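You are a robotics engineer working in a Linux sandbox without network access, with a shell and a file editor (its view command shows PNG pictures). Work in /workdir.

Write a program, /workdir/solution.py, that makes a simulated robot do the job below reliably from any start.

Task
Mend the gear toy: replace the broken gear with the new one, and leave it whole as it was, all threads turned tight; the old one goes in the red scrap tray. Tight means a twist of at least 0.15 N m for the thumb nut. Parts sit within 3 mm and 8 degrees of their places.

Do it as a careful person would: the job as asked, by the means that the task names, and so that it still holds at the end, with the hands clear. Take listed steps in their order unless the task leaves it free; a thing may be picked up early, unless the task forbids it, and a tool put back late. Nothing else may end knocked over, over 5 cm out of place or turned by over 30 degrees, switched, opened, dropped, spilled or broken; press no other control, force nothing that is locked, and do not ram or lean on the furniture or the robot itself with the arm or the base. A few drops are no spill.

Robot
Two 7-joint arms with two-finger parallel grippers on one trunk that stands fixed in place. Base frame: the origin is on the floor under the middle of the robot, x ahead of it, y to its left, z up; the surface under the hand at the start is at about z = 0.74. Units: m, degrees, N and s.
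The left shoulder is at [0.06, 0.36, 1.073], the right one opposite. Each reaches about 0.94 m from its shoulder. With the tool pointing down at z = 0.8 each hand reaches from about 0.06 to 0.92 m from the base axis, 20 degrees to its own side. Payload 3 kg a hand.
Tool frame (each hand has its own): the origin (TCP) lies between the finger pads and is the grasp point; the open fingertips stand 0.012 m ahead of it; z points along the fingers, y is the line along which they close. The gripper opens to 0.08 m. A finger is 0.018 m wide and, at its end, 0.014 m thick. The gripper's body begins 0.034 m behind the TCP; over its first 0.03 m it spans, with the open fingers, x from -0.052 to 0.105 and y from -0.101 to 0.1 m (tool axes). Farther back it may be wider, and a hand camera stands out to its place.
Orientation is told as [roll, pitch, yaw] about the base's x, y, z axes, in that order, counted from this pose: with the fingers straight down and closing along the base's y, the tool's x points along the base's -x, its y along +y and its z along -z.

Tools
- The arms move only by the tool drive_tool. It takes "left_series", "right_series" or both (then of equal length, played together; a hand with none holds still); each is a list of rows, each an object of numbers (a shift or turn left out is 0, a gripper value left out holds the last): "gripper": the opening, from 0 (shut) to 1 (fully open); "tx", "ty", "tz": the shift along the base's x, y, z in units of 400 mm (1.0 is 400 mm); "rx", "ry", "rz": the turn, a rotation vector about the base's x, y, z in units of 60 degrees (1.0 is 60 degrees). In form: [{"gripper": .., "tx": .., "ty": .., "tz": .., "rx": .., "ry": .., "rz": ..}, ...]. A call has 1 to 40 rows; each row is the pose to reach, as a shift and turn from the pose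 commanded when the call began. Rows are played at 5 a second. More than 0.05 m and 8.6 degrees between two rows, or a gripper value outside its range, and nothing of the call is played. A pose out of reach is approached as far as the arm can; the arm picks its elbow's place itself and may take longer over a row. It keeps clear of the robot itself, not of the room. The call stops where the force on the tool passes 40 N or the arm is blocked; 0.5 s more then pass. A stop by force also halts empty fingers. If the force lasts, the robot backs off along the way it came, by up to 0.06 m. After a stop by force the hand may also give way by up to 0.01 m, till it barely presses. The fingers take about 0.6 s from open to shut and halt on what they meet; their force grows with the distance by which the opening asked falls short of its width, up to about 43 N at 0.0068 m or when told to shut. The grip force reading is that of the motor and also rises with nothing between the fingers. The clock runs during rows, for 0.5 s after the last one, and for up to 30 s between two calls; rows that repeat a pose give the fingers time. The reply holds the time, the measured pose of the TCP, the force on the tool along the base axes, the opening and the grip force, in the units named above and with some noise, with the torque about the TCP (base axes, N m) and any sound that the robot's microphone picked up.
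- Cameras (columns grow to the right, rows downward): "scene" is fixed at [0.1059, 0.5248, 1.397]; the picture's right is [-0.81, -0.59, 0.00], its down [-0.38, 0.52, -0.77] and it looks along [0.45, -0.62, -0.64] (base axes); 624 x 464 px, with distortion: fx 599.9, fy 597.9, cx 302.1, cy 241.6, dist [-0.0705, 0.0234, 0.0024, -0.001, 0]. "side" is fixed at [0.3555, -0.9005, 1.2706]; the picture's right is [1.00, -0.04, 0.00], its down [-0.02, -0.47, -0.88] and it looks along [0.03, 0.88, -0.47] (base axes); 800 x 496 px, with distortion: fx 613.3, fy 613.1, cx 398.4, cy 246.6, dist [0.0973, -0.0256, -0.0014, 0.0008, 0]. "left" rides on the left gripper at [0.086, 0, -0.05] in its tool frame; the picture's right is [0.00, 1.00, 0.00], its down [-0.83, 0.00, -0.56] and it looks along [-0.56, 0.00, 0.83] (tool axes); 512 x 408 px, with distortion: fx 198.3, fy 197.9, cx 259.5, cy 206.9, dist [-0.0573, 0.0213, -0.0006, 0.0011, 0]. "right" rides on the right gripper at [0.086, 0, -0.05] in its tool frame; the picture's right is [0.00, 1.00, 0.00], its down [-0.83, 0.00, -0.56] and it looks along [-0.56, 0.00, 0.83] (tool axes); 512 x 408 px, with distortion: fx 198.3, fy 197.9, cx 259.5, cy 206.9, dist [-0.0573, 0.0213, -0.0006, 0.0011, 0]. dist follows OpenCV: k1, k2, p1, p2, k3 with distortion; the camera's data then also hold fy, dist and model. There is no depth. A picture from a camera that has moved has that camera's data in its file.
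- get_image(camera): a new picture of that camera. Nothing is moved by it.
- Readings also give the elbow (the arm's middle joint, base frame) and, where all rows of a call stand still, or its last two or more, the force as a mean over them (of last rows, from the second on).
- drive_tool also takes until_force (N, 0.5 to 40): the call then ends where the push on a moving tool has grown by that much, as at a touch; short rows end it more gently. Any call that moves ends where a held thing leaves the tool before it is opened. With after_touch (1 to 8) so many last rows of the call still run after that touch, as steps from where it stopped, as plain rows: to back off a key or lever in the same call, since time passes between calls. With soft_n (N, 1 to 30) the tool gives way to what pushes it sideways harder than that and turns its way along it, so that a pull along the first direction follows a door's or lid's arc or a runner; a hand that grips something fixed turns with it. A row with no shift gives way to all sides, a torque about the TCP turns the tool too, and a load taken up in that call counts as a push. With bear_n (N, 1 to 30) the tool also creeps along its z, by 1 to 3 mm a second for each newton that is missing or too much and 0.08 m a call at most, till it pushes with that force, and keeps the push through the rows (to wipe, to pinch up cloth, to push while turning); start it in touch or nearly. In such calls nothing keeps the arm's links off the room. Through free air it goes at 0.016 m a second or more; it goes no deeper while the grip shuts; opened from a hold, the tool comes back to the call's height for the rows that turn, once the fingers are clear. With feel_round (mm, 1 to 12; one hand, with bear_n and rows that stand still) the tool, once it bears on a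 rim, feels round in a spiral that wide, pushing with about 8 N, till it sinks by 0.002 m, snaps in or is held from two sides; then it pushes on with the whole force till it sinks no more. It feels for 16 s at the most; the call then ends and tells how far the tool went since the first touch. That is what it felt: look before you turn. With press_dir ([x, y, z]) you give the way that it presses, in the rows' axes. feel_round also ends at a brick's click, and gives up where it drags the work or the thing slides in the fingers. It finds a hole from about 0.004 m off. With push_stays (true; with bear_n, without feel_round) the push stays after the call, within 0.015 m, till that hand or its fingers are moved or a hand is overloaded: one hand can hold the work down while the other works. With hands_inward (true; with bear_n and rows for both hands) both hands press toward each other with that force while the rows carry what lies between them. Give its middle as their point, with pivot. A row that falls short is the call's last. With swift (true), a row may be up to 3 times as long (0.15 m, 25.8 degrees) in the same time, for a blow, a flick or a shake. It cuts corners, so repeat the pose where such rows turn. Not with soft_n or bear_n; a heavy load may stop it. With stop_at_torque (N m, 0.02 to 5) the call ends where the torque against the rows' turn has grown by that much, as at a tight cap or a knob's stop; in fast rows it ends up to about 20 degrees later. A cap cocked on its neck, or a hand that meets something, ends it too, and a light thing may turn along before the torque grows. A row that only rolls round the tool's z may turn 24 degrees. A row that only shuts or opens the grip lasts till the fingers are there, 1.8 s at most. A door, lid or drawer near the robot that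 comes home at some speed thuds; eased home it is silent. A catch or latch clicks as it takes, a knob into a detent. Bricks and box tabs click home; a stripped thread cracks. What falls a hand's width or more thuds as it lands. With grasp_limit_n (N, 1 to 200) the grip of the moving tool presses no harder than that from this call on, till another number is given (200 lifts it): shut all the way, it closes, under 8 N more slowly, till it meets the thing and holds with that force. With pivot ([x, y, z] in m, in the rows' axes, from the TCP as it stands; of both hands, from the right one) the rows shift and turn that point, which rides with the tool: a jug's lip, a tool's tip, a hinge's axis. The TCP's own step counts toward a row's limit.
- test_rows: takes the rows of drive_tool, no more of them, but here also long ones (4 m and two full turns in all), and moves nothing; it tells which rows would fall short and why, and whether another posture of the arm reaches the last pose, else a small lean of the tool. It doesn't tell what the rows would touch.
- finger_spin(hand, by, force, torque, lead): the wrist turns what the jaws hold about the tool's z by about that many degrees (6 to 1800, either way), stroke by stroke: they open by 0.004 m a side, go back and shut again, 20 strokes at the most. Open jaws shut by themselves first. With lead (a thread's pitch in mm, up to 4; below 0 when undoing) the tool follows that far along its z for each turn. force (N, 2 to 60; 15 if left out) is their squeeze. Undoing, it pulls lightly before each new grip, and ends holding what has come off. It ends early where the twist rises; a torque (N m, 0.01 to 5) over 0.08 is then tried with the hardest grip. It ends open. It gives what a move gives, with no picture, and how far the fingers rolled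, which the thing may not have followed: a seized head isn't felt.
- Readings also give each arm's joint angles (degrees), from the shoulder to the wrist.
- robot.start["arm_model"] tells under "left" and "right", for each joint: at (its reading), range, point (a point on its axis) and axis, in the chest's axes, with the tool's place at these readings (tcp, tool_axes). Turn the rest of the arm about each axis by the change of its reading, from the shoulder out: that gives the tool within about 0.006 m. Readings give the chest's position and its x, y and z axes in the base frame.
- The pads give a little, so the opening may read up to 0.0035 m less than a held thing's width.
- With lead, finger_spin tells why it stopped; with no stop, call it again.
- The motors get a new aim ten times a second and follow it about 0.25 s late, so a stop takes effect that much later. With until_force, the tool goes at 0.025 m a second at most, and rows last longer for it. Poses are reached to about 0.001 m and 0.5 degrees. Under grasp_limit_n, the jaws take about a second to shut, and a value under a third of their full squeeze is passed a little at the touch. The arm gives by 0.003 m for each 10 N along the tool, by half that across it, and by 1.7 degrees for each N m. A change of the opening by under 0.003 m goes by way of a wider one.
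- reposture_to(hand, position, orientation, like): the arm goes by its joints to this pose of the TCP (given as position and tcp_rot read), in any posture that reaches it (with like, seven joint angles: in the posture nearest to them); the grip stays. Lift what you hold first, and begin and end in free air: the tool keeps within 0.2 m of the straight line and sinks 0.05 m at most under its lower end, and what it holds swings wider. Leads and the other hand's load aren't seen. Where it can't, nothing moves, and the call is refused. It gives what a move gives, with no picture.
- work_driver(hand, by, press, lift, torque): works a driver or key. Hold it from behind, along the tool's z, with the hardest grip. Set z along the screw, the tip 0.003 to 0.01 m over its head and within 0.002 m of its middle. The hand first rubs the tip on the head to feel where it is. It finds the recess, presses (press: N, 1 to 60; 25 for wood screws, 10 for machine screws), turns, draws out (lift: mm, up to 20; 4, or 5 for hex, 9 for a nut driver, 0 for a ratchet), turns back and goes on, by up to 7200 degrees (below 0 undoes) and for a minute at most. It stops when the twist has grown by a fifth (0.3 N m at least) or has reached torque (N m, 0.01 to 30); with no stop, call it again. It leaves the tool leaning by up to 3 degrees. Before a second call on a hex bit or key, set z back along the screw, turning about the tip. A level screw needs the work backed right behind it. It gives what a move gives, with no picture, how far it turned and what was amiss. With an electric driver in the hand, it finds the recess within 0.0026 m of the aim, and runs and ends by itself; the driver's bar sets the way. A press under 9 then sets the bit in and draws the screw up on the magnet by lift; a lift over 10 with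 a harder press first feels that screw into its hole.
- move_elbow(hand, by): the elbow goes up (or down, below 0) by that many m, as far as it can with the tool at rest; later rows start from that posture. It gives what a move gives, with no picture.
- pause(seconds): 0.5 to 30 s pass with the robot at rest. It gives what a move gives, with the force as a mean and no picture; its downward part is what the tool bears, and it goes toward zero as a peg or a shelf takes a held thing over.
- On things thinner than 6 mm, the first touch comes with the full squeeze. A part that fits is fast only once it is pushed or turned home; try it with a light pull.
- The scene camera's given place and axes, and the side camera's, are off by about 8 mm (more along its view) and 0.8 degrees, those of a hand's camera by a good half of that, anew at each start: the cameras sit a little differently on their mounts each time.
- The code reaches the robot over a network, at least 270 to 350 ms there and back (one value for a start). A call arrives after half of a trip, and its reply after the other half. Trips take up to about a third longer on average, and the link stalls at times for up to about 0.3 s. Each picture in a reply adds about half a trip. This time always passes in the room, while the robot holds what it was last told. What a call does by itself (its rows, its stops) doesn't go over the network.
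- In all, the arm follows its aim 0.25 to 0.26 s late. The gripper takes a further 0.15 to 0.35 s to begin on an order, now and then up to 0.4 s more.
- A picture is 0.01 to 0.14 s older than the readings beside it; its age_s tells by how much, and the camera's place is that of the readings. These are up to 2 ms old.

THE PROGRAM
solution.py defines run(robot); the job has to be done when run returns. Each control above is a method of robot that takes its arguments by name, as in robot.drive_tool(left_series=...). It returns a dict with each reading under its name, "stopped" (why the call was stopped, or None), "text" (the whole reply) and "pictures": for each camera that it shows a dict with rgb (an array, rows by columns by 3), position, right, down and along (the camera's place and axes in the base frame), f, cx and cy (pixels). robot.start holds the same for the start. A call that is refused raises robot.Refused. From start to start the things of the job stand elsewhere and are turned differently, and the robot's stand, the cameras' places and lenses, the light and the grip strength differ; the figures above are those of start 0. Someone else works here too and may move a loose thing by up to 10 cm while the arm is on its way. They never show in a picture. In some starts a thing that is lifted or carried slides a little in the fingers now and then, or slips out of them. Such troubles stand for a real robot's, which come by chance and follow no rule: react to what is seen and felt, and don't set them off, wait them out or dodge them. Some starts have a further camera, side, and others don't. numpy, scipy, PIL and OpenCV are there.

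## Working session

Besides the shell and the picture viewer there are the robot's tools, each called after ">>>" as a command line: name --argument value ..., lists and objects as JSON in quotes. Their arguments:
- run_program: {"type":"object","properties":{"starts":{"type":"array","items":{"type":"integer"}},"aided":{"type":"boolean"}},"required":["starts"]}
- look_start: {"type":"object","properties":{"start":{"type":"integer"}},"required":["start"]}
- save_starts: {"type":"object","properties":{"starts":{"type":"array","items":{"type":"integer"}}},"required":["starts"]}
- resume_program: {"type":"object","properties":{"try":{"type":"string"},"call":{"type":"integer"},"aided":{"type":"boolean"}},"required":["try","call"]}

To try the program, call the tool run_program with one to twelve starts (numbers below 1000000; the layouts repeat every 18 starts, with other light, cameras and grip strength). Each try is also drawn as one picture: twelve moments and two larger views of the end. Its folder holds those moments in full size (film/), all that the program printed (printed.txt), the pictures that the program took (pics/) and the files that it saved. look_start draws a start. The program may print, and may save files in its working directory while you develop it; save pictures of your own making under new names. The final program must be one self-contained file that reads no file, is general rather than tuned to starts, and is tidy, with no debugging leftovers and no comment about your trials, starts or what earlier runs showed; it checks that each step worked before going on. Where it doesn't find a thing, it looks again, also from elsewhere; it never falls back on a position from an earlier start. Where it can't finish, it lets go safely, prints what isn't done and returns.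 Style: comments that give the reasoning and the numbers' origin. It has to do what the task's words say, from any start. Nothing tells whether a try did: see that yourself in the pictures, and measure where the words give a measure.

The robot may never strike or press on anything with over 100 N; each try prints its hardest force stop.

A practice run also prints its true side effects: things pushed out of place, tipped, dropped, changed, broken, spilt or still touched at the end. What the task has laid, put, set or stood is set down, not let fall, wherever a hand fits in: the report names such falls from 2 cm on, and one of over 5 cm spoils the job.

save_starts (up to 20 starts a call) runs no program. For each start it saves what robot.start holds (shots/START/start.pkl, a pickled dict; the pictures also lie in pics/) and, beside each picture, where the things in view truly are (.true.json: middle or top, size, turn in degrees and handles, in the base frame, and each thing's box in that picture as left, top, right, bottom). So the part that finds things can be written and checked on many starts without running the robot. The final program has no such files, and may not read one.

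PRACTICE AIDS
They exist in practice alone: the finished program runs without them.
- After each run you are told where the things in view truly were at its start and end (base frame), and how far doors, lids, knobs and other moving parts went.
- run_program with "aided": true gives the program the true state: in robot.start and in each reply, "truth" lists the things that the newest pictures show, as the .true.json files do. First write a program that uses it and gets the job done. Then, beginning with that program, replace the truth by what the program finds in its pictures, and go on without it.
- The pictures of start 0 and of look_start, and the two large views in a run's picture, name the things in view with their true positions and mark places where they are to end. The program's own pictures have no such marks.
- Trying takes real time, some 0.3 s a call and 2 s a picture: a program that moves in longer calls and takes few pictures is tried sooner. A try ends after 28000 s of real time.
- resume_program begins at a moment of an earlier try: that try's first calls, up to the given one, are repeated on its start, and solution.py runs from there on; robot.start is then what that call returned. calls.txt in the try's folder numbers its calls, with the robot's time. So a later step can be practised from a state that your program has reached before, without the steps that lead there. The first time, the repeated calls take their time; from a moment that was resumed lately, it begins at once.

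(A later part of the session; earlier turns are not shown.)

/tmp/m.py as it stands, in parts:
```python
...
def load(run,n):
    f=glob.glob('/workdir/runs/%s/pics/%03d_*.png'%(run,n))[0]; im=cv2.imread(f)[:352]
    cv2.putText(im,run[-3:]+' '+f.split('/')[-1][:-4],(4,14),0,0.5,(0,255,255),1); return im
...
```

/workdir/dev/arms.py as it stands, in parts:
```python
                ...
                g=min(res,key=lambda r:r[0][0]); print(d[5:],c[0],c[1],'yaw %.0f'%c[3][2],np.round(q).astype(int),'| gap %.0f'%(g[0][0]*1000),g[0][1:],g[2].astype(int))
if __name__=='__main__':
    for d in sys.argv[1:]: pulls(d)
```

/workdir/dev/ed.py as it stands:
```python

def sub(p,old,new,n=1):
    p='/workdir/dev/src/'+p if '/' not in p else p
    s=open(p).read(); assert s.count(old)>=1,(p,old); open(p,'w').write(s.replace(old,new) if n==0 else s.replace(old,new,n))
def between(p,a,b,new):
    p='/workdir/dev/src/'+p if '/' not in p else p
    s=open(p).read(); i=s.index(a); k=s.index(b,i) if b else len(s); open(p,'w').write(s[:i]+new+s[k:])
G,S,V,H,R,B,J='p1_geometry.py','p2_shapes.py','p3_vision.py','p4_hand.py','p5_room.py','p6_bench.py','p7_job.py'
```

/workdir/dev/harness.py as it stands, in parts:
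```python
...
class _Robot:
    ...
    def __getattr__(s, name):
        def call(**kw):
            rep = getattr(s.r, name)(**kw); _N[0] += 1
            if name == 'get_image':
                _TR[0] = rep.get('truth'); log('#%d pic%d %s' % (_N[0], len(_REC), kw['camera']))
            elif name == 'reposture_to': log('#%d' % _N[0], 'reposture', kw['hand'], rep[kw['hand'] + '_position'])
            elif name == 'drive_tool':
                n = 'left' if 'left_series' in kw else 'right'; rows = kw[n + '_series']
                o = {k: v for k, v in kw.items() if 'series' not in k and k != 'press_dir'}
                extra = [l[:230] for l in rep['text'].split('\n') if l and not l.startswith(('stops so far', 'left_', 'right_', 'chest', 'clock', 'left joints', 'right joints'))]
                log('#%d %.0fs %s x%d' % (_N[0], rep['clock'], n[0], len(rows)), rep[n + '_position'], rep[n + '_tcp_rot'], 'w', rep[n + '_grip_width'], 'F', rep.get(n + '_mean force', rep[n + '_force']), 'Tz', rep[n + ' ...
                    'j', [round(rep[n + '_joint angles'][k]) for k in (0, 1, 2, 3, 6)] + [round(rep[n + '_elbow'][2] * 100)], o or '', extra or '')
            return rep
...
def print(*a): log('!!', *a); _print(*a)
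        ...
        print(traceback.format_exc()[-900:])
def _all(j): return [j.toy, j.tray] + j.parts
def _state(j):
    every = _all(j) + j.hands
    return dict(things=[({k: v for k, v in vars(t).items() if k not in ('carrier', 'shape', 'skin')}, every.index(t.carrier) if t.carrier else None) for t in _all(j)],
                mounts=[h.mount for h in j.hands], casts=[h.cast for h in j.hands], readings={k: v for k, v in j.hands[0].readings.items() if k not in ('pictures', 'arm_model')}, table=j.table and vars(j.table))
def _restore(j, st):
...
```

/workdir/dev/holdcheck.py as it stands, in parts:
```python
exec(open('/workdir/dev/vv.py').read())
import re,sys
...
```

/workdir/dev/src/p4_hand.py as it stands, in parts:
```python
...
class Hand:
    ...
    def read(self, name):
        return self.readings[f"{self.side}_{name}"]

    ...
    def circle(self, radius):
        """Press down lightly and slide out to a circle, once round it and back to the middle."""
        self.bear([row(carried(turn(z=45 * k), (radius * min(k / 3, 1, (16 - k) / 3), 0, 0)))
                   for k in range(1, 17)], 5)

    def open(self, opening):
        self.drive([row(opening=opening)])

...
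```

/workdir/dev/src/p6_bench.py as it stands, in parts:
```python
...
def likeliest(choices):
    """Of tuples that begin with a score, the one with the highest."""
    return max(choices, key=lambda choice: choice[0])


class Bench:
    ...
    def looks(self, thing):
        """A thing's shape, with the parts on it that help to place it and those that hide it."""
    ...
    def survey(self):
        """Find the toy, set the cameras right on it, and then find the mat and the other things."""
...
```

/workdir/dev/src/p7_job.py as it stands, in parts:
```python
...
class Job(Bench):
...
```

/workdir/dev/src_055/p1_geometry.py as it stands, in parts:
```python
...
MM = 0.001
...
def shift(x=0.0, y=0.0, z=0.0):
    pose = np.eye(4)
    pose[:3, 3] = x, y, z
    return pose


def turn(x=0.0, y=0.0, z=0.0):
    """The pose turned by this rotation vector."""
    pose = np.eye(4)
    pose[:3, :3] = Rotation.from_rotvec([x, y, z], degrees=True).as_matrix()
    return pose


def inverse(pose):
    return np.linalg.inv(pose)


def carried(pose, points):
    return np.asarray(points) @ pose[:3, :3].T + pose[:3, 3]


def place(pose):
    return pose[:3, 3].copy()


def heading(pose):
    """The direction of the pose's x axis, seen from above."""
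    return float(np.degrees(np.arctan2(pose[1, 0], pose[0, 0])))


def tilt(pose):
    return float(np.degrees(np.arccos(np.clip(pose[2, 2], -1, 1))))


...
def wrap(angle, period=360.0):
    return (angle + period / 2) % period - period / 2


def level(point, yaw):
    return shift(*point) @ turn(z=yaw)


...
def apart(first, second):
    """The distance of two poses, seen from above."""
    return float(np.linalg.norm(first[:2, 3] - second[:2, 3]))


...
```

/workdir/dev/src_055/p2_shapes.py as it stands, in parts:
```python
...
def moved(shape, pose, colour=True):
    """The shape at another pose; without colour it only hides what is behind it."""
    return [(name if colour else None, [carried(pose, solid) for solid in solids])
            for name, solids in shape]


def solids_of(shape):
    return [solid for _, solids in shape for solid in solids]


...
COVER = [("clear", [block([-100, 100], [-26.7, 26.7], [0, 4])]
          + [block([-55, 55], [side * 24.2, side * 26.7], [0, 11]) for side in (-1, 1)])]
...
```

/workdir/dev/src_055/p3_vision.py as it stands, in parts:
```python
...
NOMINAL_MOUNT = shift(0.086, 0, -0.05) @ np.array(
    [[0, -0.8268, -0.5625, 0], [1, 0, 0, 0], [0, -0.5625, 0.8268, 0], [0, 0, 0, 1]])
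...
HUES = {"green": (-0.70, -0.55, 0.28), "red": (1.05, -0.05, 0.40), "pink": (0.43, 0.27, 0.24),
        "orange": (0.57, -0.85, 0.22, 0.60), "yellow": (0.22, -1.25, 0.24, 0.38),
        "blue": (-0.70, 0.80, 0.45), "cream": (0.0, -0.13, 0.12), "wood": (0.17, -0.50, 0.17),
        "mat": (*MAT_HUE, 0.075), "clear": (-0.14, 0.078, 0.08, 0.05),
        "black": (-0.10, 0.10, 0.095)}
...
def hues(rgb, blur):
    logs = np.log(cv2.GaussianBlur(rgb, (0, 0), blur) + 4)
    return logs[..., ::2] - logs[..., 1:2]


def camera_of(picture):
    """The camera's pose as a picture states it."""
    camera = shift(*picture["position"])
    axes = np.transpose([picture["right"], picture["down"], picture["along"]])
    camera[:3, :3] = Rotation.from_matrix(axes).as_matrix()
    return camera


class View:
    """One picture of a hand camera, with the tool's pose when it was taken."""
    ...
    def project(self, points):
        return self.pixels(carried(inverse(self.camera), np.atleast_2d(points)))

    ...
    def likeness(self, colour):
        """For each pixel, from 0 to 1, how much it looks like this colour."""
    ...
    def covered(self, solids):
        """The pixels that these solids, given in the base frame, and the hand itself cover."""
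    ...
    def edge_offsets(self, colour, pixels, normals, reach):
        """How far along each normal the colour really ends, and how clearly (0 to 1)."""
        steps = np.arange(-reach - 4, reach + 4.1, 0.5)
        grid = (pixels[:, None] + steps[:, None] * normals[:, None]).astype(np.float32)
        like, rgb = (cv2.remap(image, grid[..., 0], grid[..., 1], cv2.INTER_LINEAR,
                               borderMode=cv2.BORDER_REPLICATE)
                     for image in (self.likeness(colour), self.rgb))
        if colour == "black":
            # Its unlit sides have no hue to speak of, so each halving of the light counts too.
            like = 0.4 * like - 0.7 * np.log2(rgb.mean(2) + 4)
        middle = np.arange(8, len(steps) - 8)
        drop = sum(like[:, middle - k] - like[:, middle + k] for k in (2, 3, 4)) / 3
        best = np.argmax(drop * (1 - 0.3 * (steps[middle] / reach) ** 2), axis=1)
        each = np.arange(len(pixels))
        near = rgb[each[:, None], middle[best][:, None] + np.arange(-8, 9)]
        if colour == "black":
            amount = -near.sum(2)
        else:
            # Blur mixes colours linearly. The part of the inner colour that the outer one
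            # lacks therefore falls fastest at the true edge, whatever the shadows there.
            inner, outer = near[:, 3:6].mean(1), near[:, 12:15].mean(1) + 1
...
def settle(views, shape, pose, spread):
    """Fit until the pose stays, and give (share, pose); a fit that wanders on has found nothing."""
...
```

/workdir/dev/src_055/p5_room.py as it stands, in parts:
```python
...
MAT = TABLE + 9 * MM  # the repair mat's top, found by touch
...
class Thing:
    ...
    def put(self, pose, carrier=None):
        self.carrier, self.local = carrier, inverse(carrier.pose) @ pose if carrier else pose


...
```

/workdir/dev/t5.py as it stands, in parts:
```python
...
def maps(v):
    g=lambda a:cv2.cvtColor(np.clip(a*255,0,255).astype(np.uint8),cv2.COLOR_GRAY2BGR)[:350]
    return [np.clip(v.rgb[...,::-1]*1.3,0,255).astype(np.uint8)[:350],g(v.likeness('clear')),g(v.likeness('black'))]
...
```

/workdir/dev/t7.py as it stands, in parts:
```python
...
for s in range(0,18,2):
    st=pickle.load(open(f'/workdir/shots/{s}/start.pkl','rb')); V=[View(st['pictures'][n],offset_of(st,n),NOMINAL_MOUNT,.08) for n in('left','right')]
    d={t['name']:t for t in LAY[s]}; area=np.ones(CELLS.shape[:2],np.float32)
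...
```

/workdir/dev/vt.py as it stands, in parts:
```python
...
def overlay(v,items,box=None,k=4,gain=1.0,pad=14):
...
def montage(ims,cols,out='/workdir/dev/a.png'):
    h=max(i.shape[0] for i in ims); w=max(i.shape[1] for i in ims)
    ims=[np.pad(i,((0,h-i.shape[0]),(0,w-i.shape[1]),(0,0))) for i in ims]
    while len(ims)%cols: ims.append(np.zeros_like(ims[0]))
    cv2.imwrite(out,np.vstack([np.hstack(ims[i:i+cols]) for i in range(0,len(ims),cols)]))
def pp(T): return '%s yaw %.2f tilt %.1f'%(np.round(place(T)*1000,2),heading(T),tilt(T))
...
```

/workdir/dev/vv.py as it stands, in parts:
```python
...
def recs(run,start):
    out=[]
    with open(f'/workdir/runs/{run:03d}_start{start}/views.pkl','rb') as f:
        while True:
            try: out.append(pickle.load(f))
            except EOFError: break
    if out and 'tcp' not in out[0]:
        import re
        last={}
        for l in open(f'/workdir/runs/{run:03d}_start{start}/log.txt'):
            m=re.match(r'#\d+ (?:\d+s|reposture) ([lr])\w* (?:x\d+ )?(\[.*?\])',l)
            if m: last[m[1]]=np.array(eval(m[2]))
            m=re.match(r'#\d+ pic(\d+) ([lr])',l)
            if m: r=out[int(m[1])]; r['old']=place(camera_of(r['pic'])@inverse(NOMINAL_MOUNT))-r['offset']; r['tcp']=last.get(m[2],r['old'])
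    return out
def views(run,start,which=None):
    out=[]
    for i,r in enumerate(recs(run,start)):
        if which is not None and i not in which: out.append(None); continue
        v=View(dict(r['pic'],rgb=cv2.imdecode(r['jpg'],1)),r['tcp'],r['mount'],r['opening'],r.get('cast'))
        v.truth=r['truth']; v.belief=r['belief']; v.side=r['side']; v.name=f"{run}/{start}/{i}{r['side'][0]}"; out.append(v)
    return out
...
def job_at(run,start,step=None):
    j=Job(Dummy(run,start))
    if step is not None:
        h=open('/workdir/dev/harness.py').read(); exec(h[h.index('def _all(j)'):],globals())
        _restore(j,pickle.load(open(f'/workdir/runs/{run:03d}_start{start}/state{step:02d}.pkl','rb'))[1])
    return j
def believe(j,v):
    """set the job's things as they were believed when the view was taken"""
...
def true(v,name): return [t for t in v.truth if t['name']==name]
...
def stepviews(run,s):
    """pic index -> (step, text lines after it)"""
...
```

```bash
cd /workdir && cat > dev/fromfinal.py <<'EOF'
# rebuild views (with calibrated mounts) from the pictures of a final-build run
exec(open('/workdir/dev/vv.py').read())
def final_views(run,start):
    class D: pass
    d=D(); d.start=pickle.load(open(f'/workdir/shots/{start}/start.pkl','rb'))
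    job=Job(d); stated={h.side:h.mount.copy() for h in job.hands}
    files=[f for f in sorted(glob.glob(f'/workdir/runs/{run:03d}_start{start}/pics/*.png')) if '000_' not in f]
    def make(f,hand):
        pic=json.load(open(f[:-4]+'.json')); pic['rgb']=cv2.imread(f)[...,::-1]
        tool=camera_of(pic)@inverse(NOMINAL_MOUNT)
        tcp=np.array(pic['position'])-tool[:3,:3]@place(stated[hand.side])
        v=View(pic,tcp,hand.mount,0.08,hand.cast); v.name=f"{start}/{os.path.basename(f)[:-4]}"; v.side=hand.side; return v
    queue=list(files)
    def look(hand):
        f=queue.pop(0); assert hand.side in f,(f,hand.side); return make(f,hand)
    Hand.look=look; Bench.travel=lambda *a,**k:None
    job.survey()
    print(start,'toy',pp(job.toy.pose),'tray',pp(job.tray.pose),'gear',pp(job.new_gear.pose))
    return job,{int(os.path.basename(f)[:3]):make(f,job.hands['right' in f]) for f in queue[:70]}
if __name__=='__main__':
    for s in (329,332):
        job,vs=final_views(57,s)
        h=open('/workdir/dev/harness.py').read(); exec(h[h.index('def _all(j)'):])
        pickle.dump((_state(job),{k:dict(vars(v),maps={}) for k,v in vs.items()}),open(f'/workdir/dev/cover{s}.pkl','wb')); print(list(vs))
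EOF
python3 dev/fromfinal.py
```

```text
329 toy [466.83 -50.96 749.  ] yaw -98.70 tilt 0.0 tray [386.43 154.33 749.  ] yaw 154.46 tilt 0.0 gear [ 561.65 -236.09  749.  ] yaw 11.71 tilt 0.0
[40, 52, 66, 72, 74, 85, 98, 103, 107, 162, 164, 170, 173, 175, 223, 227, 232, 235, 247, 250, 252, 254, 256, 258, 260, 263, 265, 267, 269, 271, 273, 275, 278, 280, 282, 284, 286, 288, 291, 293, 295, 297, 299, 301, 304, 306, 308, 310, 312, 316, 319, 321, 323, 326, 328, 330, 332, 335, 337, 339, 341, 343, 345, 347, 349, 352, 354, 356, 358, 360]
332 toy [439.93 -78.34 749.  ] yaw -92.73 tilt 0.0 tray [456.28 136.21 749.  ] yaw 134.13 tilt 0.0 gear [550.55 -47.64 749.  ] yaw 6.06 tilt 0.0
[43, 55, 68, 74, 76, 86, 100, 105, 108, 159, 163, 168, 172, 223, 225, 231, 234, 250, 254, 256, 258, 261, 263, 267, 269, 271, 274, 276, 278, 281, 286, 290, 296, 299, 304, 306, 308, 310, 312, 315, 317, 319, 322, 325, 327, 330, 332, 334, 337, 343, 346, 351, 353, 355, 357, 360]
```

```bash
cd /workdir && cat > dev/cv_load.py <<'EOF'
exec(open('/workdir/dev/vv.py').read())
_h=open('/workdir/dev/harness.py').read(); exec(_h[_h.index('def _all(j)'):])
def case(s):
    st,vs=pickle.load(open(f'/workdir/dev/cover{s}.pkl','rb'))
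    class D: pass
    d=D(); d.start=pickle.load(open(f'/workdir/shots/{s}/start.pkl','rb'))
    j=Job(d); _restore(j,st); out={}
    for k,x in vs.items():
        v=View.__new__(View); vars(v).update(x); v.maps={}; out[k]=v
    P={329:dict(flower=(.488,-.314),crank=(.564,.154),n0=(.375,.024),n1=(.363,-.125)),332:dict(flower=(.563,-.316),crank=(.59,.166),n0=(.588,.025),n1=(.55,-.162))}[s]
    for p,k in zip((j.flower,j.crank,*j.nuts),P): p.put(level((*P[k],MAT),-80))
    j.cover.put(level({329:(.566,.101,MAT),332:(.482,.01,MAT)}[s],{329:-107,332:-77}[s]))
    return j,out
EOF
cat > /tmp/t1.py <<'EOF'
exec(open('/workdir/dev/cv_load.py').read())
ims=[]
for s,ks in ((329,(250,252,254)),(332,(254,256,258))):
    j,vs=case(s)
    for k in ks:
        v=vs[k]; red,blue,*sp=HUES['clear']
        d=np.linalg.norm((hues(v.rgb,1.2)-[red,blue])/sp,axis=2)
        m=1-np.log2(d+0.7)/4-0.13
        ims.append(cv2.applyColorMap(np.uint8(np.clip(m,0,1)*255),cv2.COLORMAP_TURBO)[:352])
montage(ims,3)
EOF
python3 /tmp/t1.py
```

```text
(no output)
```

View /workdir/dev/a.png

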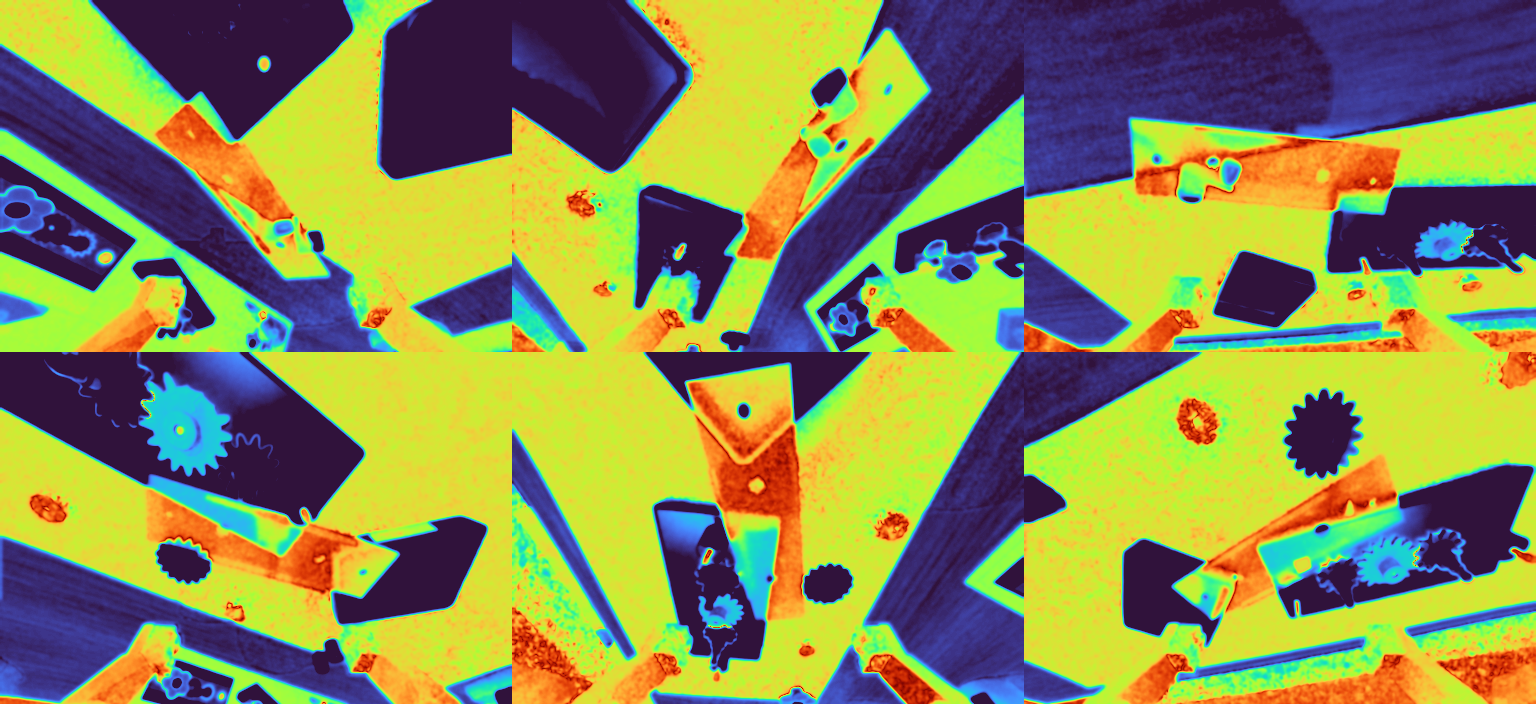

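```bash
cd /workdir && cat > /tmp/t2.py <<'EOF'
exec(open('/workdir/dev/cv_load.py').read())
old=View.likeness
def lk(v,c):
    if c!='clear': return old(v,c)
    if 'x' not in v.maps:
        red,blue,*sp=HUES['clear']; d=np.linalg.norm((hues(v.rgb,1.0)-[red,blue])/sp,axis=2)
        v.maps['x']=np.float32(-0.4*np.log2(d+0.7))
    return v.maps['x']
View.likeness=lk
ims=[];TR={}
plot=np.full((700,900,3),255,np.uint8)
def P(h): return np.c_[(h[:,0]+0.9)*500,(0.4-h[:,1])*500].astype(int)
for s,ks,z in ((329,(250,252,254),0.0585+0.7),(332,(254,256,258),0.7705)):
    j,vs=case(s); V=[vs[k] for k in ks]
    res=[]
    for a in (-12,-6,0,6,12):
        for b in (-8,0,8):
            T=level((*place(j.cover.pose)[:2],z),heading(j.cover.pose))@turn(b,a,0)
            res.append(settle(V,COVER,T,(30,)*6))
    sh,T=likeliest(res); TR[s]=T; print(s,np.round(sorted([r[0] for r in res])[::-1][:6],2),pp(T),np.round(T[2,:3],3))
    for v in V:
        ims.append(overlay(v,[(COVER,T)],k=420))
        m=np.zeros(v.rgb.shape[:2],np.uint8); cv2.fillConvexPoly(m,cv2.convexHull(np.int32(v.project(carried(T,COVER[0][1][0])))),1)
        H=hues(v.rgb,1.2); inn=cv2.erode(m,np.ones((5,5)))>0; out=(cv2.dilate(m,np.ones((61,61)))>cv2.dilate(m,np.ones((7,7))))&~v.covered([])
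        for mask,col in ((out,(170,170,170)),):
            p=P(H[mask]); p=p[(p>=0).all(1)&(p<[900,700]).all(1)]; plot[p[:,1],p[:,0]]=np.minimum(plot[p[:,1],p[:,0]],col)
        p=P(H[inn]); p=p[(p>=0).all(1)&(p<[900,700]).all(1)]; plot[p[:,1],p[:,0]]=(0,0,255) if s==329 else (255,0,0)
for n,h in HUES.items():
    p=P(np.array([h[:2]]))[0]; cv2.putText(plot,n,tuple(map(int,p)),0,0.5,(0,140,0),2); cv2.circle(plot,tuple(map(int,p)),3,(0,140,0),-1)
for x in np.arange(-0.8,0.9,0.2): cv2.putText(plot,'%.1f'%x,(int((x+0.9)*500),690),0,0.4,(0,0,0)); plot[:,int((x+0.9)*500)][::6]=0
for y in np.arange(-0.8,0.4,0.2): cv2.putText(plot,'%.1f'%y,(0,int((0.4-y)*500)),0,0.4,(0,0,0)); plot[int((0.4-y)*500)][::6]=0
pickle.dump(TR,open('/workdir/dev/covertrue.pkl','wb'))
montage(ims,3,'/tmp/b.png'); b=cv2.imread('/tmp/b.png'); b=cv2.resize(b,None,fx=700/b.shape[0],fy=700/b.shape[0])
cv2.imwrite('/workdir/dev/a.png',np.hstack([b,plot[:,100:]]))
EOF
python3 /tmp/t2.py
```

```text
329 [0.4 0.4 0.4 0.4 0.4 0.4] [566.29  99.74 765.66] yaw -106.87 tilt 18.3 [-0.03  -0.312  0.95 ]
332 [0.63 0.62 0.62 0.62 0.62 0.62] [482.84  10.17 770.19] yaw -77.26 tilt 2.7 [-0.043 -0.018  0.999]
```

View /workdir/dev/a.png

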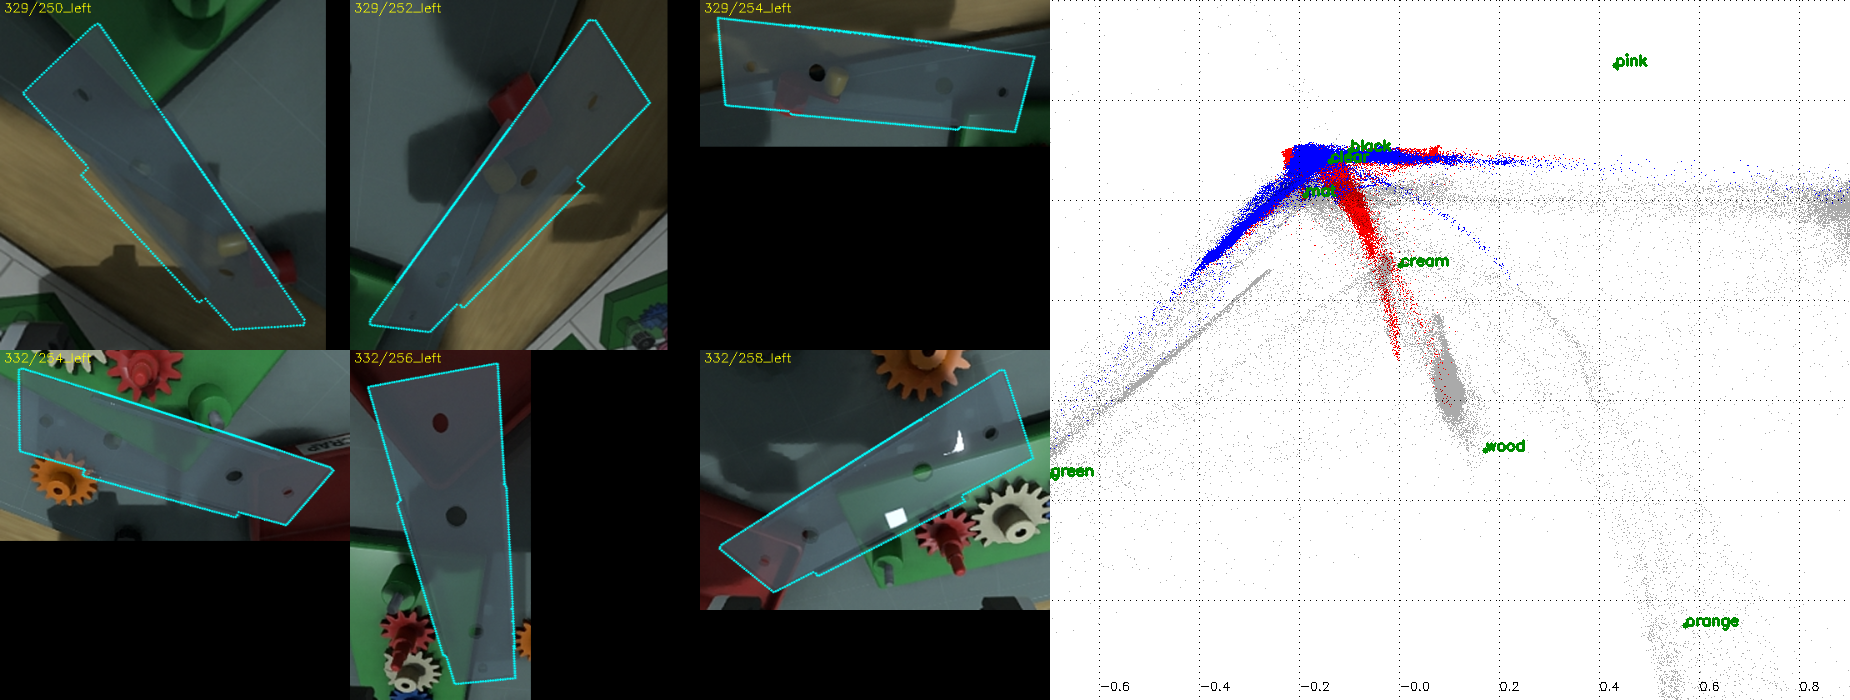

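```bash
cd /workdir && cat > /tmp/t3.py <<'EOF'
exec(open('/tmp/t2.py').read().split('ims=[];TR')[0])
TR=pickle.load(open('/workdir/dev/covertrue.pkl','rb'))
for s,ks in ((329,(250,252,254)),(332,(254,256,258))):
    j,vs=case(s); V=[vs[k] for k in ks]
    for name,T in (('up',TR[s]),('flipped',TR[s]@shift(z=0.004)@turn(x=180))):
        sh,T=settle(V,COVER,T,(30,)*6); print(s,name,round(sh,2),pp(T),'middle',np.round(carried(T,(0,0,.0055))*1000,1))
        if s==329 and name=='flipped': TR[s]=T
pickle.dump(TR,open('/workdir/dev/covertrue.pkl','wb'))
EOF
python3 /tmp/t3.py; for f in $(grep -l "left the tool" runs/0[45]*/log.txt); do echo $f | cut -c6-18 | tr '\n' ' '; grep -B60 -m1 "left the tool" $f | awk '/^== /{s=$0} /grasp_limit_n/{g=$2" "$5$6$7} END{print substr(s,1,28), "| grip", g, "| slip", $2,$5,$6,$7}'; done
```

```text
329 up 0.4 [566.29  99.74 765.67] yaw -106.86 tilt 18.3 middle [567.9  99.1 770.9]
329 flipped 0.66 [567.67  99.19 769.35] yaw -106.68 tilt 161.2 middle [566.   99.9 764.1]
332 up 0.62 [482.85  10.17 770.21] yaw -77.26 tilt 2.6 middle [483.   10.  775.7]
332 flipped 0.31 [483.33  10.07 774.59] yaw -77.18 tilt 177.0 middle [483.1  10.2 769.1]
040_start6/lo == 2 pull off the crank call | grip 164s [0.3773,0.0398,0.8173] | slip 167s [0.3773, 0.0397, 0.8507]
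041_start18/l == 8 put the cover back call | grip 558s [0.4255,-0.3488,0.7625] | slip 561s [0.4249, -0.3488, 0.7858]
041_start35/l == 4 unscrew a thumb nut cal | grip 412s [0.3787,-0.048,0.8157] | slip 429s [0.3989, 0.111, 0.8396]
042_start36/l  | grip 1229s [0.4413,0.0505,0.8209] | slip 1229s [0.4413, 0.0505, 0.8209]
042_start41/l == 3 unscrew a thumb nut cal | grip 299s [0.4541,-0.1338,0.8163] | slip 307s [0.35, -0.0631, 0.7852]
042_start47/l == 10 screw a thumb nut tigh | grip 751s [0.3818,-0.3453,0.8158] | slip 751s [0.3818, -0.3453, 0.8158]
042_start50/l  | grip 944s [0.3697,-0.2324,0.8153] | slip 944s [0.3697, -0.2324, 0.8153]
042_start51/l == 9 screw a thumb nut tight | grip 685s [0.3731,-0.0035,0.8161] | slip 685s [0.3731, -0.0035, 0.8161]
046_start122/ == 2 pull off the crank call | grip 160s [0.381,-0.1412,0.8167] | slip 174s [0.351, -0.0128, 0.793]
048_start215/ == 12 push the flower wheel  | grip 940s [0.5623,-0.3369,0.788] | slip 945s [0.5231, -0.2294, 0.8724]
052_start301/ == 12 push the flower wheel  | grip 972s [0.5004,-0.4608,0.7887] | slip 975s [0.5002, -0.4602, 0.8048]
053_start309/ == 4 unscrew a thumb nut cal | grip 507s [0.4733,-0.0937,0.8154] | slip 507s [0.4733, -0.0937, 0.8154]
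056_start309/ == 11 push the crank home ca | grip 910s [0.3627,0.0257,0.769] | slip 917s [0.402, -0.0427, 0.8543]
```

```bash
cd /workdir && cat dev/holdcheck.py | head -40; ls runs/*/views.pkl | sed 's/runs\///; s/\/views.pkl//' | awk -F_ '{a[$1]=a[$1]" "substr($2,6)} END{for(k in a) print k":"a[k]}' | sort | tail -16
```

```text
exec(open('/workdir/dev/vv.py').read())
import re,sys
NM={'cover':'gear cover'}
for d in sorted(glob.glob('runs/04[4568]_start*')):
    run,st=map(int,re.findall(r'\d+',d))
    sv=stepviews(run,st); idx=[i for i,(s,t) in sv.items() if '   hold' in t and float(re.search(r'share ([\d.]+)',t)[1])<0.62]
    if not idx: continue
    vs=views(run,st,idx); j=job_at(run,st,1)
    for i in idx:
        v=vs[i]; believe(j,v); hand=next(h for h in j.hands if h.side==v.side); part=j.held_by(hand)
        if part is None: continue
        j.hands[0].readings[v.side+'_grip_width']=v.opening
        before=part.local.copy()
        try: j.check_hold(hand,v)
        except Trouble: continue
        ts=true(v,NM.get(part.name,part.name))
        if not ts: continue
        t=min(ts,key=lambda t:np.linalg.norm(np.array(t['centre'])-place(part.pose)))
        low=carried(part.pose,part.skin)[:,2].min()
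        ch=np.linalg.norm(place(part.local)-place(before))*1000
        if abs(tilt(part.pose)-t['tilt'])>4 or ch>3: print(run,st,i,part.name,'change %.1f'%ch,'tilt %.0f true %d'%(tilt(part.pose),t['tilt']),'low %.1f true %.0f'%(low*1000,t['foot_top_z'][0]*1000))
038: 15
039: 0 1 10 2 3 5 6 9
040: 0 10 11 12 13 14 17 3 4 6 7 8
041: 18 21 22 24 25 26 28 29 30 31 34 35
042: 36 37 38 40 41 43 45 46 47 50 51 52
043: 38 39
044: 38 39 40 41
045: 36 39 40 42 43 44 47 48 49 50 51 53
046: 108 109 112 114 115 118 119 120 122 123 124 125
047: 119
048: 115 119 201 203 204 207 209 211 213 215
052: 301 309
053: 309
054: 309
055: 309
056: 301 309 320 321
```

```bash
cd /workdir && cat > /tmp/mk.py <<'EOF'
exec(open('/workdir/dev/vv.py').read())
import re
out=[]
for d in sorted(glob.glob('runs/04[568]_start*')+glob.glob('runs/056*')):
    run,st=map(int,re.findall(r'\d+',d))
    sv=stepviews(run,st); idx=[i for i,(s,t) in sv.items() if re.search('(hold|measure) cover',t)]
    if not idx: continue
    vs=views(run,st,idx); j=job_at(run,st,1)
    for i in idx:
        v=vs[i]; believe(j,v); t=true(v,'gear cover')
        if not t: continue
        held=isinstance(j.cover.carrier,Hand)
        out.append(dict(v=dict(vars(v),maps={},raw=None,rgb=v.rgb.astype(np.float16)),held=held,step=sv[i][0],pose=j.cover.pose,local=inverse(v.tool)@j.cover.pose,shape=j.looks(j.cover),t=t[0]))
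pickle.dump(out,open('/workdir/dev/coverviews.pkl','wb')); print(len(out),sum(o['held'] for o in out))
EOF
python3 /tmp/mk.py
cat > dev/covereval.py <<'EOF'
exec(open('/workdir/dev/vv.py').read())
D=pickle.load(open('/workdir/dev/coverviews.pkl','rb'))
def evaluate(tag):
    R={}
    for o in D:
        v=View.__new__(View); vars(v).update(o['v']); v.rgb=np.float32(v.rgb); v.maps={}
        if o['held']:
            sh,tool=settle([v],moved(COVER,o['local']),v.tool,(0,0.3,1,0.3,2,2)); T=tool@o['local']
        else: sh,T=settle([v],o['shape'],o['pose']@level((0.002,0.001,0),1),(30,30,0,0,0,30))
        e=T[:3,:3].T@(carried(T,(0,0,.0055))-o['t']['centre'])*1000
        R.setdefault(('held' if o['held'] else 'mat',o['step']),[]).append([sh,*e,wrap(heading(T)-o['t']['yaw'],180),tilt(T)-o['t']['tilt']])
    for k,a in sorted(R.items()):
        a=np.array(a); print(tag,k,len(a),'share min/10%%/med %.2f %.2f %.2f'%tuple(np.percentile(a[:,0],[0,10,50])),'mean',np.round(a[:,1:].mean(0),2),'sd',np.round(a[:,1:].std(0),2),'max',np.round(np.abs(a[:,1:]).max(0),1))
    return R
EOF
cat > /tmp/t4.py <<'EOF'
exec(open('/workdir/dev/covereval.py').read())
evaluate('old')
old=View.likeness
def variant(f,blur):
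    def lk(v,c):
        if c!='clear': return old(v,c)
        if 'x' not in v.maps:
            red,blue,*sp=HUES['clear']; d=np.linalg.norm((hues(v.rgb,blur)-[red,blue])/sp,axis=2); v.maps['x']=np.float32(f(d))
        return v.maps['x']
    View.likeness=lk
variant(lambda d:-0.5*np.log2(d+0.7),1.2); evaluate('log')
variant(lambda d:1/(1+d**4)-0.25*np.log2(np.maximum(d,1.5)),1.2); evaluate('mix')
EOF
time python3 /tmp/t4.py
```

```text
146 72
old ('held', 5) 36 share min/10%/med 0.21 0.41 0.72 mean [-0.04 -0.08  0.3  -0.01  0.45] sd [0.53 0.31 0.98 0.33 0.44] max [1.4 0.6 3.9 0.7 1.8]
old ('held', 8) 36 share min/10%/med 0.32 0.40 0.47 mean [-0.26 -0.03  0.16 -0.05  0.52] sd [0.54 0.38 0.86 0.31 0.54] max [1.3 1.1 4.3 0.8 2.7]
old ('mat', 5) 36 share min/10%/med 0.64 0.67 0.78 mean [-0.08  0.    0.5  -0.04  0.  ] sd [0.6  0.33 0.   0.29 0.  ] max [2.3 0.9 0.5 0.6 0. ]
old ('mat', 8) 38 share min/10%/med 0.01 0.63 0.75 mean [ 1.18  0.9   0.5  -0.01  0.  ] sd [8.6  5.31 0.   0.31 0.  ] max [53.4 33.1  0.5  0.7  0. ]
log ('held', 5) 36 share min/10%/med 0.14 0.23 0.48 mean [-0.05 -0.1   0.17  0.02  0.37] sd [0.52 0.34 0.77 0.34 0.36] max [1.4 0.8 3.4 0.8 1.5]
log ('held', 8) 36 share min/10%/med 0.24 0.40 0.64 mean [-0.24 -0.07  0.5  -0.14  0.58] sd [0.56 0.36 1.07 0.3  0.57] max [1.3 1.1 4.1 0.6 2.2]
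log ('mat', 5) 36 share min/10%/med 0.30 0.34 0.50 mean [-0.08  0.    0.5  -0.03  0.  ] sd [0.59 0.32 0.   0.29 0.  ] max [2.3 0.8 0.5 0.7 0. ]
log ('mat', 8) 38 share min/10%/med 0.01 0.34 0.50 mean [ 1.16  0.9   0.5  -0.02  0.  ] sd [8.45 5.17 0.   0.32 0.  ] max [52.4 32.3  0.5  0.7  0. ]
mix ('held', 5) 36 share min/10%/med 0.21 0.42 0.72 mean [-0.04 -0.08  0.31 -0.01  0.44] sd [0.53 0.33 0.97 0.34 0.42] max [1.4 0.6 3.8 0.8 1.8]
mix ('held', 8) 36 share min/10%/med 0.27 0.47 0.71 mean [-0.25 -0.04  0.5  -0.14  0.57] sd [0.56 0.36 1.03 0.29 0.55] max [1.3 1.1 3.9 0.6 2.1]
mix ('mat', 5) 36 share min/10%/med 0.64 0.67 0.78 mean [-0.08  0.    0.5  -0.04  0.  ] sd [0.6  0.33 0.   0.29 0.  ] max [2.3 0.9 0.5 0.6 0. ]
mix ('mat', 8) 38 share min/10%/med 0.02 0.63 0.76 mean [ 1.18  0.9   0.5  -0.01  0.  ] sd [8.59 5.29 0.   0.31 0.  ] max [53.3 33.   0.5  0.7  0. ]
real	0m29.935s
user	0m20.704s
sys	0m2.349s
```

```bash
cd /workdir && cat > /tmp/e2.py <<'EOF'
exec(open('/workdir/dev/ed.py').read())
sub(V, '''def camera_of(picture):''', '''def tinted(like):
    """Stretch the low end of the likeness to the see-through cover.

    Over wood or bright plastic its hue is far off its own, but still nearer than just beside it.
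    """
    return like + np.log2(like) / 16


def camera_of(picture):''')
sub(V, '''            like = 0.4 * like - 0.7 * np.log2(rgb.mean(2) + 4)
''', '''            like = 0.4 * like - 0.7 * np.log2(rgb.mean(2) + 4)
        if colour == "clear":
            like = tinted(like)
''')
s=open('/workdir/dev/src/'+V).read().rstrip('\n')+'\n'
s+='''

def plate_poses(views, near):
    """The pose near a point where the cover's rim shows best, face up and face down.

    It may lie aslant on other things, so many poses are drawn at random and the best are improved.
    """
    plate = solids_of(COVER)[0]
    normals = np.repeat([[1, 0, 0], [-1, 0, 0], [0, 1, 0], [0, -1, 0]], 5, axis=0)
    along = np.tile(np.linspace(-0.8, 0.8, 5), 4)[:, None] * normals[:, [1, 0, 2]]
    rim = (normals + along) * plate.max(0)
    maps = [np.where(view.covered([]), np.float32("nan"), tinted(view.likeness("clear")))
            for view in views]

    def contrast(guesses, band):
        turns = Rotation.from_euler("xyz", guesses[:, 3:], degrees=True).as_matrix()
        points = np.vstack([rim - band * normals, rim + band * normals])
        points = points @ turns.transpose(0, 2, 1) + guesses[:, None, :3]
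        total = 0
        for view, image in zip(views, maps):
            pixels = np.float32(view.project(points.reshape(-1, 3))).reshape(len(guesses), -1, 2)
            inner, outer = np.hsplit(cv2.remap(image, np.clip(pixels, -9, 999), None,
                                               cv2.INTER_LINEAR, borderValue=float("nan")), 2)
            total += np.nansum(np.clip(inner - outer, -0.4, 0.4), axis=1)
        return total

    draw = np.random.default_rng(0).normal
    guesses = draw([*near[:2], near[2] + 0.02, 0, 0, 0], [0.03, 0.03, 0.015, 30, 8, 90], (30000, 6))
    guesses = guesses[np.argsort(-contrast(guesses, 0.01))[:200]]
    for band in np.array([10, 8, 8, 6, 6, 4, 4, 3, 2]) * MM:
        tried = guesses[:, None] + draw(0, band * np.array([0.5, 0.5, 0.5, 700, 300, 300]),
                                        (len(guesses), 40, 6))
        scores = contrast(tried.reshape(-1, 6), band).reshape(len(guesses), -1)
        best = np.argsort(-scores.max(1))[:len(guesses) * 2 // 3]
        guesses = tried[best, scores[best].argmax(1)]
    x, y, z, roll, pitch, yaw = guesses[0]
    middle = level((x, y, z), yaw) @ turn(y=pitch) @ turn(x=roll)
    return [middle @ turn(x=flip) @ shift(*-plate.mean(0)) for flip in (0, 180)]
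'''
open('/workdir/dev/src/'+V,'w').write(s)
EOF
python3 /tmp/e2.py
cat > /tmp/t5.py <<'EOF'
exec(open('/workdir/dev/cv_load.py').read())
TR=pickle.load(open('/workdir/dev/covertrue.pkl','rb'))
rng=np.random.default_rng(1)
for s,triples in ((329,[(250,252,254),(256,258,260),(267,269,271),(273,275,278)]),(332,[(254,256,258),(267,269,271),(274,276,278),(304,306,308)])):
    j,vs=case(s)
    for ks in triples:
        V=[vs[k] for k in ks]
        for off in (0,0.03,0.06):
            a=rng.uniform(0,7); near=np.r_[place(TR[s])[:2]+off*np.array([np.cos(a),np.sin(a)]),MAT]
            t0=time.time(); G=plate_poses(V,near); t1=time.time()
            res=[settle(V,COVER,g,(30,)*6) for g in G]; sh,T=likeliest(res)
            print(s,ks,off,'%.1fs'%(t1-t0),np.round([r[0] for r in res],2),'guess err %.1f'%(1000*apart(G[0],TR[s])),'err',np.round((place(T)-place(TR[s]))*1000,1),'tilt %.1f'%tilt(T))
EOF
python3 /tmp/t5.py
```

```text
329 (250, 252, 254) 0 1.2s [0.28 0.46] guess err 2.8 err [-0.3  0.6 -2. ] tilt 156.4
329 (250, 252, 254) 0.03 1.3s [0.28 0.46] guess err 2.6 err [-0.3  0.6 -2. ] tilt 156.4
329 (250, 252, 254) 0.06 1.0s [0.28 0.46] guess err 2.2 err [-0.3  0.6 -2. ] tilt 156.4
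329 (256, 258, 260) 0 0.9s [0.22 0.71] guess err 3.0 err [-0.2 -0.7 -0. ] tilt 161.4
329 (256, 258, 260) 0.03 0.9s [0.22 0.73] guess err 3.2 err [-0.2 -0.7 -0. ] tilt 161.4
329 (256, 258, 260) 0.06 1.0s [0.22 0.71] guess err 3.4 err [-0.2 -0.7 -0. ] tilt 161.4
329 (267, 269, 271) 0 0.9s [0.29 0.67] guess err 2.4 err [ 0.1 -0.1  0.1] tilt 160.2
329 (267, 269, 271) 0.03 1.0s [0.28 0.68] guess err 3.1 err [ 0.1 -0.1  0.1] tilt 160.2
329 (267, 269, 271) 0.06 0.9s [0.48 0.67] guess err 2.1 err [ 0.1 -0.1  0.1] tilt 160.2
329 (273, 275, 278) 0 1.0s [0.25 0.79] guess err 3.4 err [-0. -0.  0.] tilt 160.7
329 (273, 275, 278) 0.03 0.9s [0.24 0.79] guess err 3.7 err [-0. -0.  0.] tilt 160.7
329 (273, 275, 278) 0.06 1.1s [0.23 0.79] guess err 3.2 err [-0. -0.  0.] tilt 160.7
332 (254, 256, 258) 0 1.2s [0.8  0.36] guess err 0.4 err [-0.  -0.   0.1] tilt 2.7
332 (254, 256, 258) 0.03 1.1s [0.8  0.36] guess err 0.6 err [-0.  -0.   0.1] tilt 2.7
332 (254, 256, 258) 0.06 1.4s [0.8  0.36] guess err 0.1 err [-0.  -0.   0.1] tilt 2.7
332 (267, 269, 271) 0 1.1s [0.73 0.37] guess err 0.7 err [ 0.1 -0.2 -0. ] tilt 3.1
332 (267, 269, 271) 0.03 1.0s [0.73 0.49] guess err 1.3 err [ 0.1 -0.2 -0.1] tilt 3.1
332 (267, 269, 271) 0.06 0.9s [0.73 0.37] guess err 1.0 err [ 0.1 -0.2 -0.1] tilt 3.1
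332 (274, 276, 278) 0 1.2s [0.67 0.28] guess err 0.8 err [-1.2  1.4  0.2] tilt 2.7
332 (274, 276, 278) 0.03 1.0s [0.67 0.28] guess err 1.4 err [-1.2  1.4  0.2] tilt 2.7
332 (274, 276, 278) 0.06 1.2s [0.67 0.28] guess err 2.0 err [-1.2  1.4  0.2] tilt 2.7
332 (304, 306, 308) 0 1.0s [0.75 0.36] guess err 0.8 err [ 0.  -0.2 -0.1] tilt 2.6
332 (304, 306, 308) 0.03 1.2s [0.75 0.36] guess err 1.3 err [ 0.  -0.2 -0.1] tilt 2.6
332 (304, 306, 308) 0.06 0.8s [0.75 0.36] guess err 0.1 err [ 0.  -0.2 -0.1] tilt 2.6
```

```bash
cd /workdir && cat > /tmp/t6.py <<'EOF'
exec(open('/workdir/dev/cv_load.py').read())
TR=pickle.load(open('/workdir/dev/covertrue.pkl','rb'))
rng=np.random.default_rng(1)
for s in (329,332):
    j,vs=case(s); ks=[k for k in vs if k>=250 and vs[k].tool[2,3]<0.9]
    out=[]
    for i in range(0,len(ks)-2,2):
        V=[vs[k] for k in ks[i:i+3]]
        if np.ptp([place(v.tool) for v in V],axis=0).max()>0.12: continue
        c=np.mean([place(v.tool) for v in V],0)
        for off in (0,0.1,0.15):
            a=rng.uniform(0,7); near=np.r_[c[:2]+off*np.array([np.cos(a),np.sin(a)]),MAT]
            sh,T=likeliest(settle(V,COVER,g,(30,)*6) for g in plate_poses(V,near))
            ok=apart(T,TR[s])<0.005 and abs(tilt(T)-tilt(TR[s]))<10
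            out.append((ok,round(sh,2),round(np.linalg.norm(near[:2]-place(TR[s])[:2])*1000),round(apart(T,TR[s])*1000)))
    print(s,'right',sorted((o[1],o[2]) for o in out if o[0])); print(s,'wrong (share, near dist, err)',sorted(o[1:] for o in out if not o[0])[::-1][:14], 'nearest miss',min(o[2] for o in out if not o[0]))
EOF
python3 /tmp/t6.py
```

```text
329 right [(0.37, 104), (0.38, 18), (0.45, 25), (0.45, 75), (0.46, 50), (0.46, 117), (0.48, 48), (0.48, 103), (0.48, 103), (0.51, 47), (0.52, 52), (0.57, 52), (0.67, 25), (0.68, 105), (0.72, 51), (0.72, 82), (0.73, 55), (0.76, 30), (0.76, 70), (0.77, 25), (0.77, 76), (0.78, 24), (0.79, 46), (0.8, 53), (0.83, 52)]
329 wrong (share, near dist, err) [(0.52, 114, 1), (0.25, 176, 90), (0.22, 190, 93), (0.18, 434, 462), (0.17, 162, 72), (0.15, 184, 84), (0.14, 118, 42), (0.13, 375, 454), (0.13, 130, 2), (0.11, 427, 493), (0.1, 440, 432), (0.08, 287, 221), (0.08, 175, 69), (0.08, 150, 59)] nearest miss 114
332 right [(0.38, 13), (0.46, 138), (0.5, 17), (0.56, 3), (0.56, 102), (0.57, 3), (0.57, 101), (0.67, 36), (0.71, 6), (0.71, 7), (0.71, 93), (0.71, 99), (0.72, 6), (0.72, 97), (0.72, 105), (0.73, 7), (0.73, 12), (0.73, 112), (0.74, 12), (0.77, 13), (0.77, 100), (0.8, 94), (0.81, 10)]
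332 wrong (share, near dist, err) [(0.17, 142, 106), (0.17, 109, 20), (0.15, 147, 103), (0.13, 153, 104), (0.11, 111, 52), (0.1, 160, 78), (0.09, 134, 91), (0.09, 124, 86), (0.08, 154, 110), (0.08, 153, 72), (0.08, 117, 110), (0.07, 158, 110), (0.07, 143, 95), (0.06, 176, 108)] nearest miss 109
```

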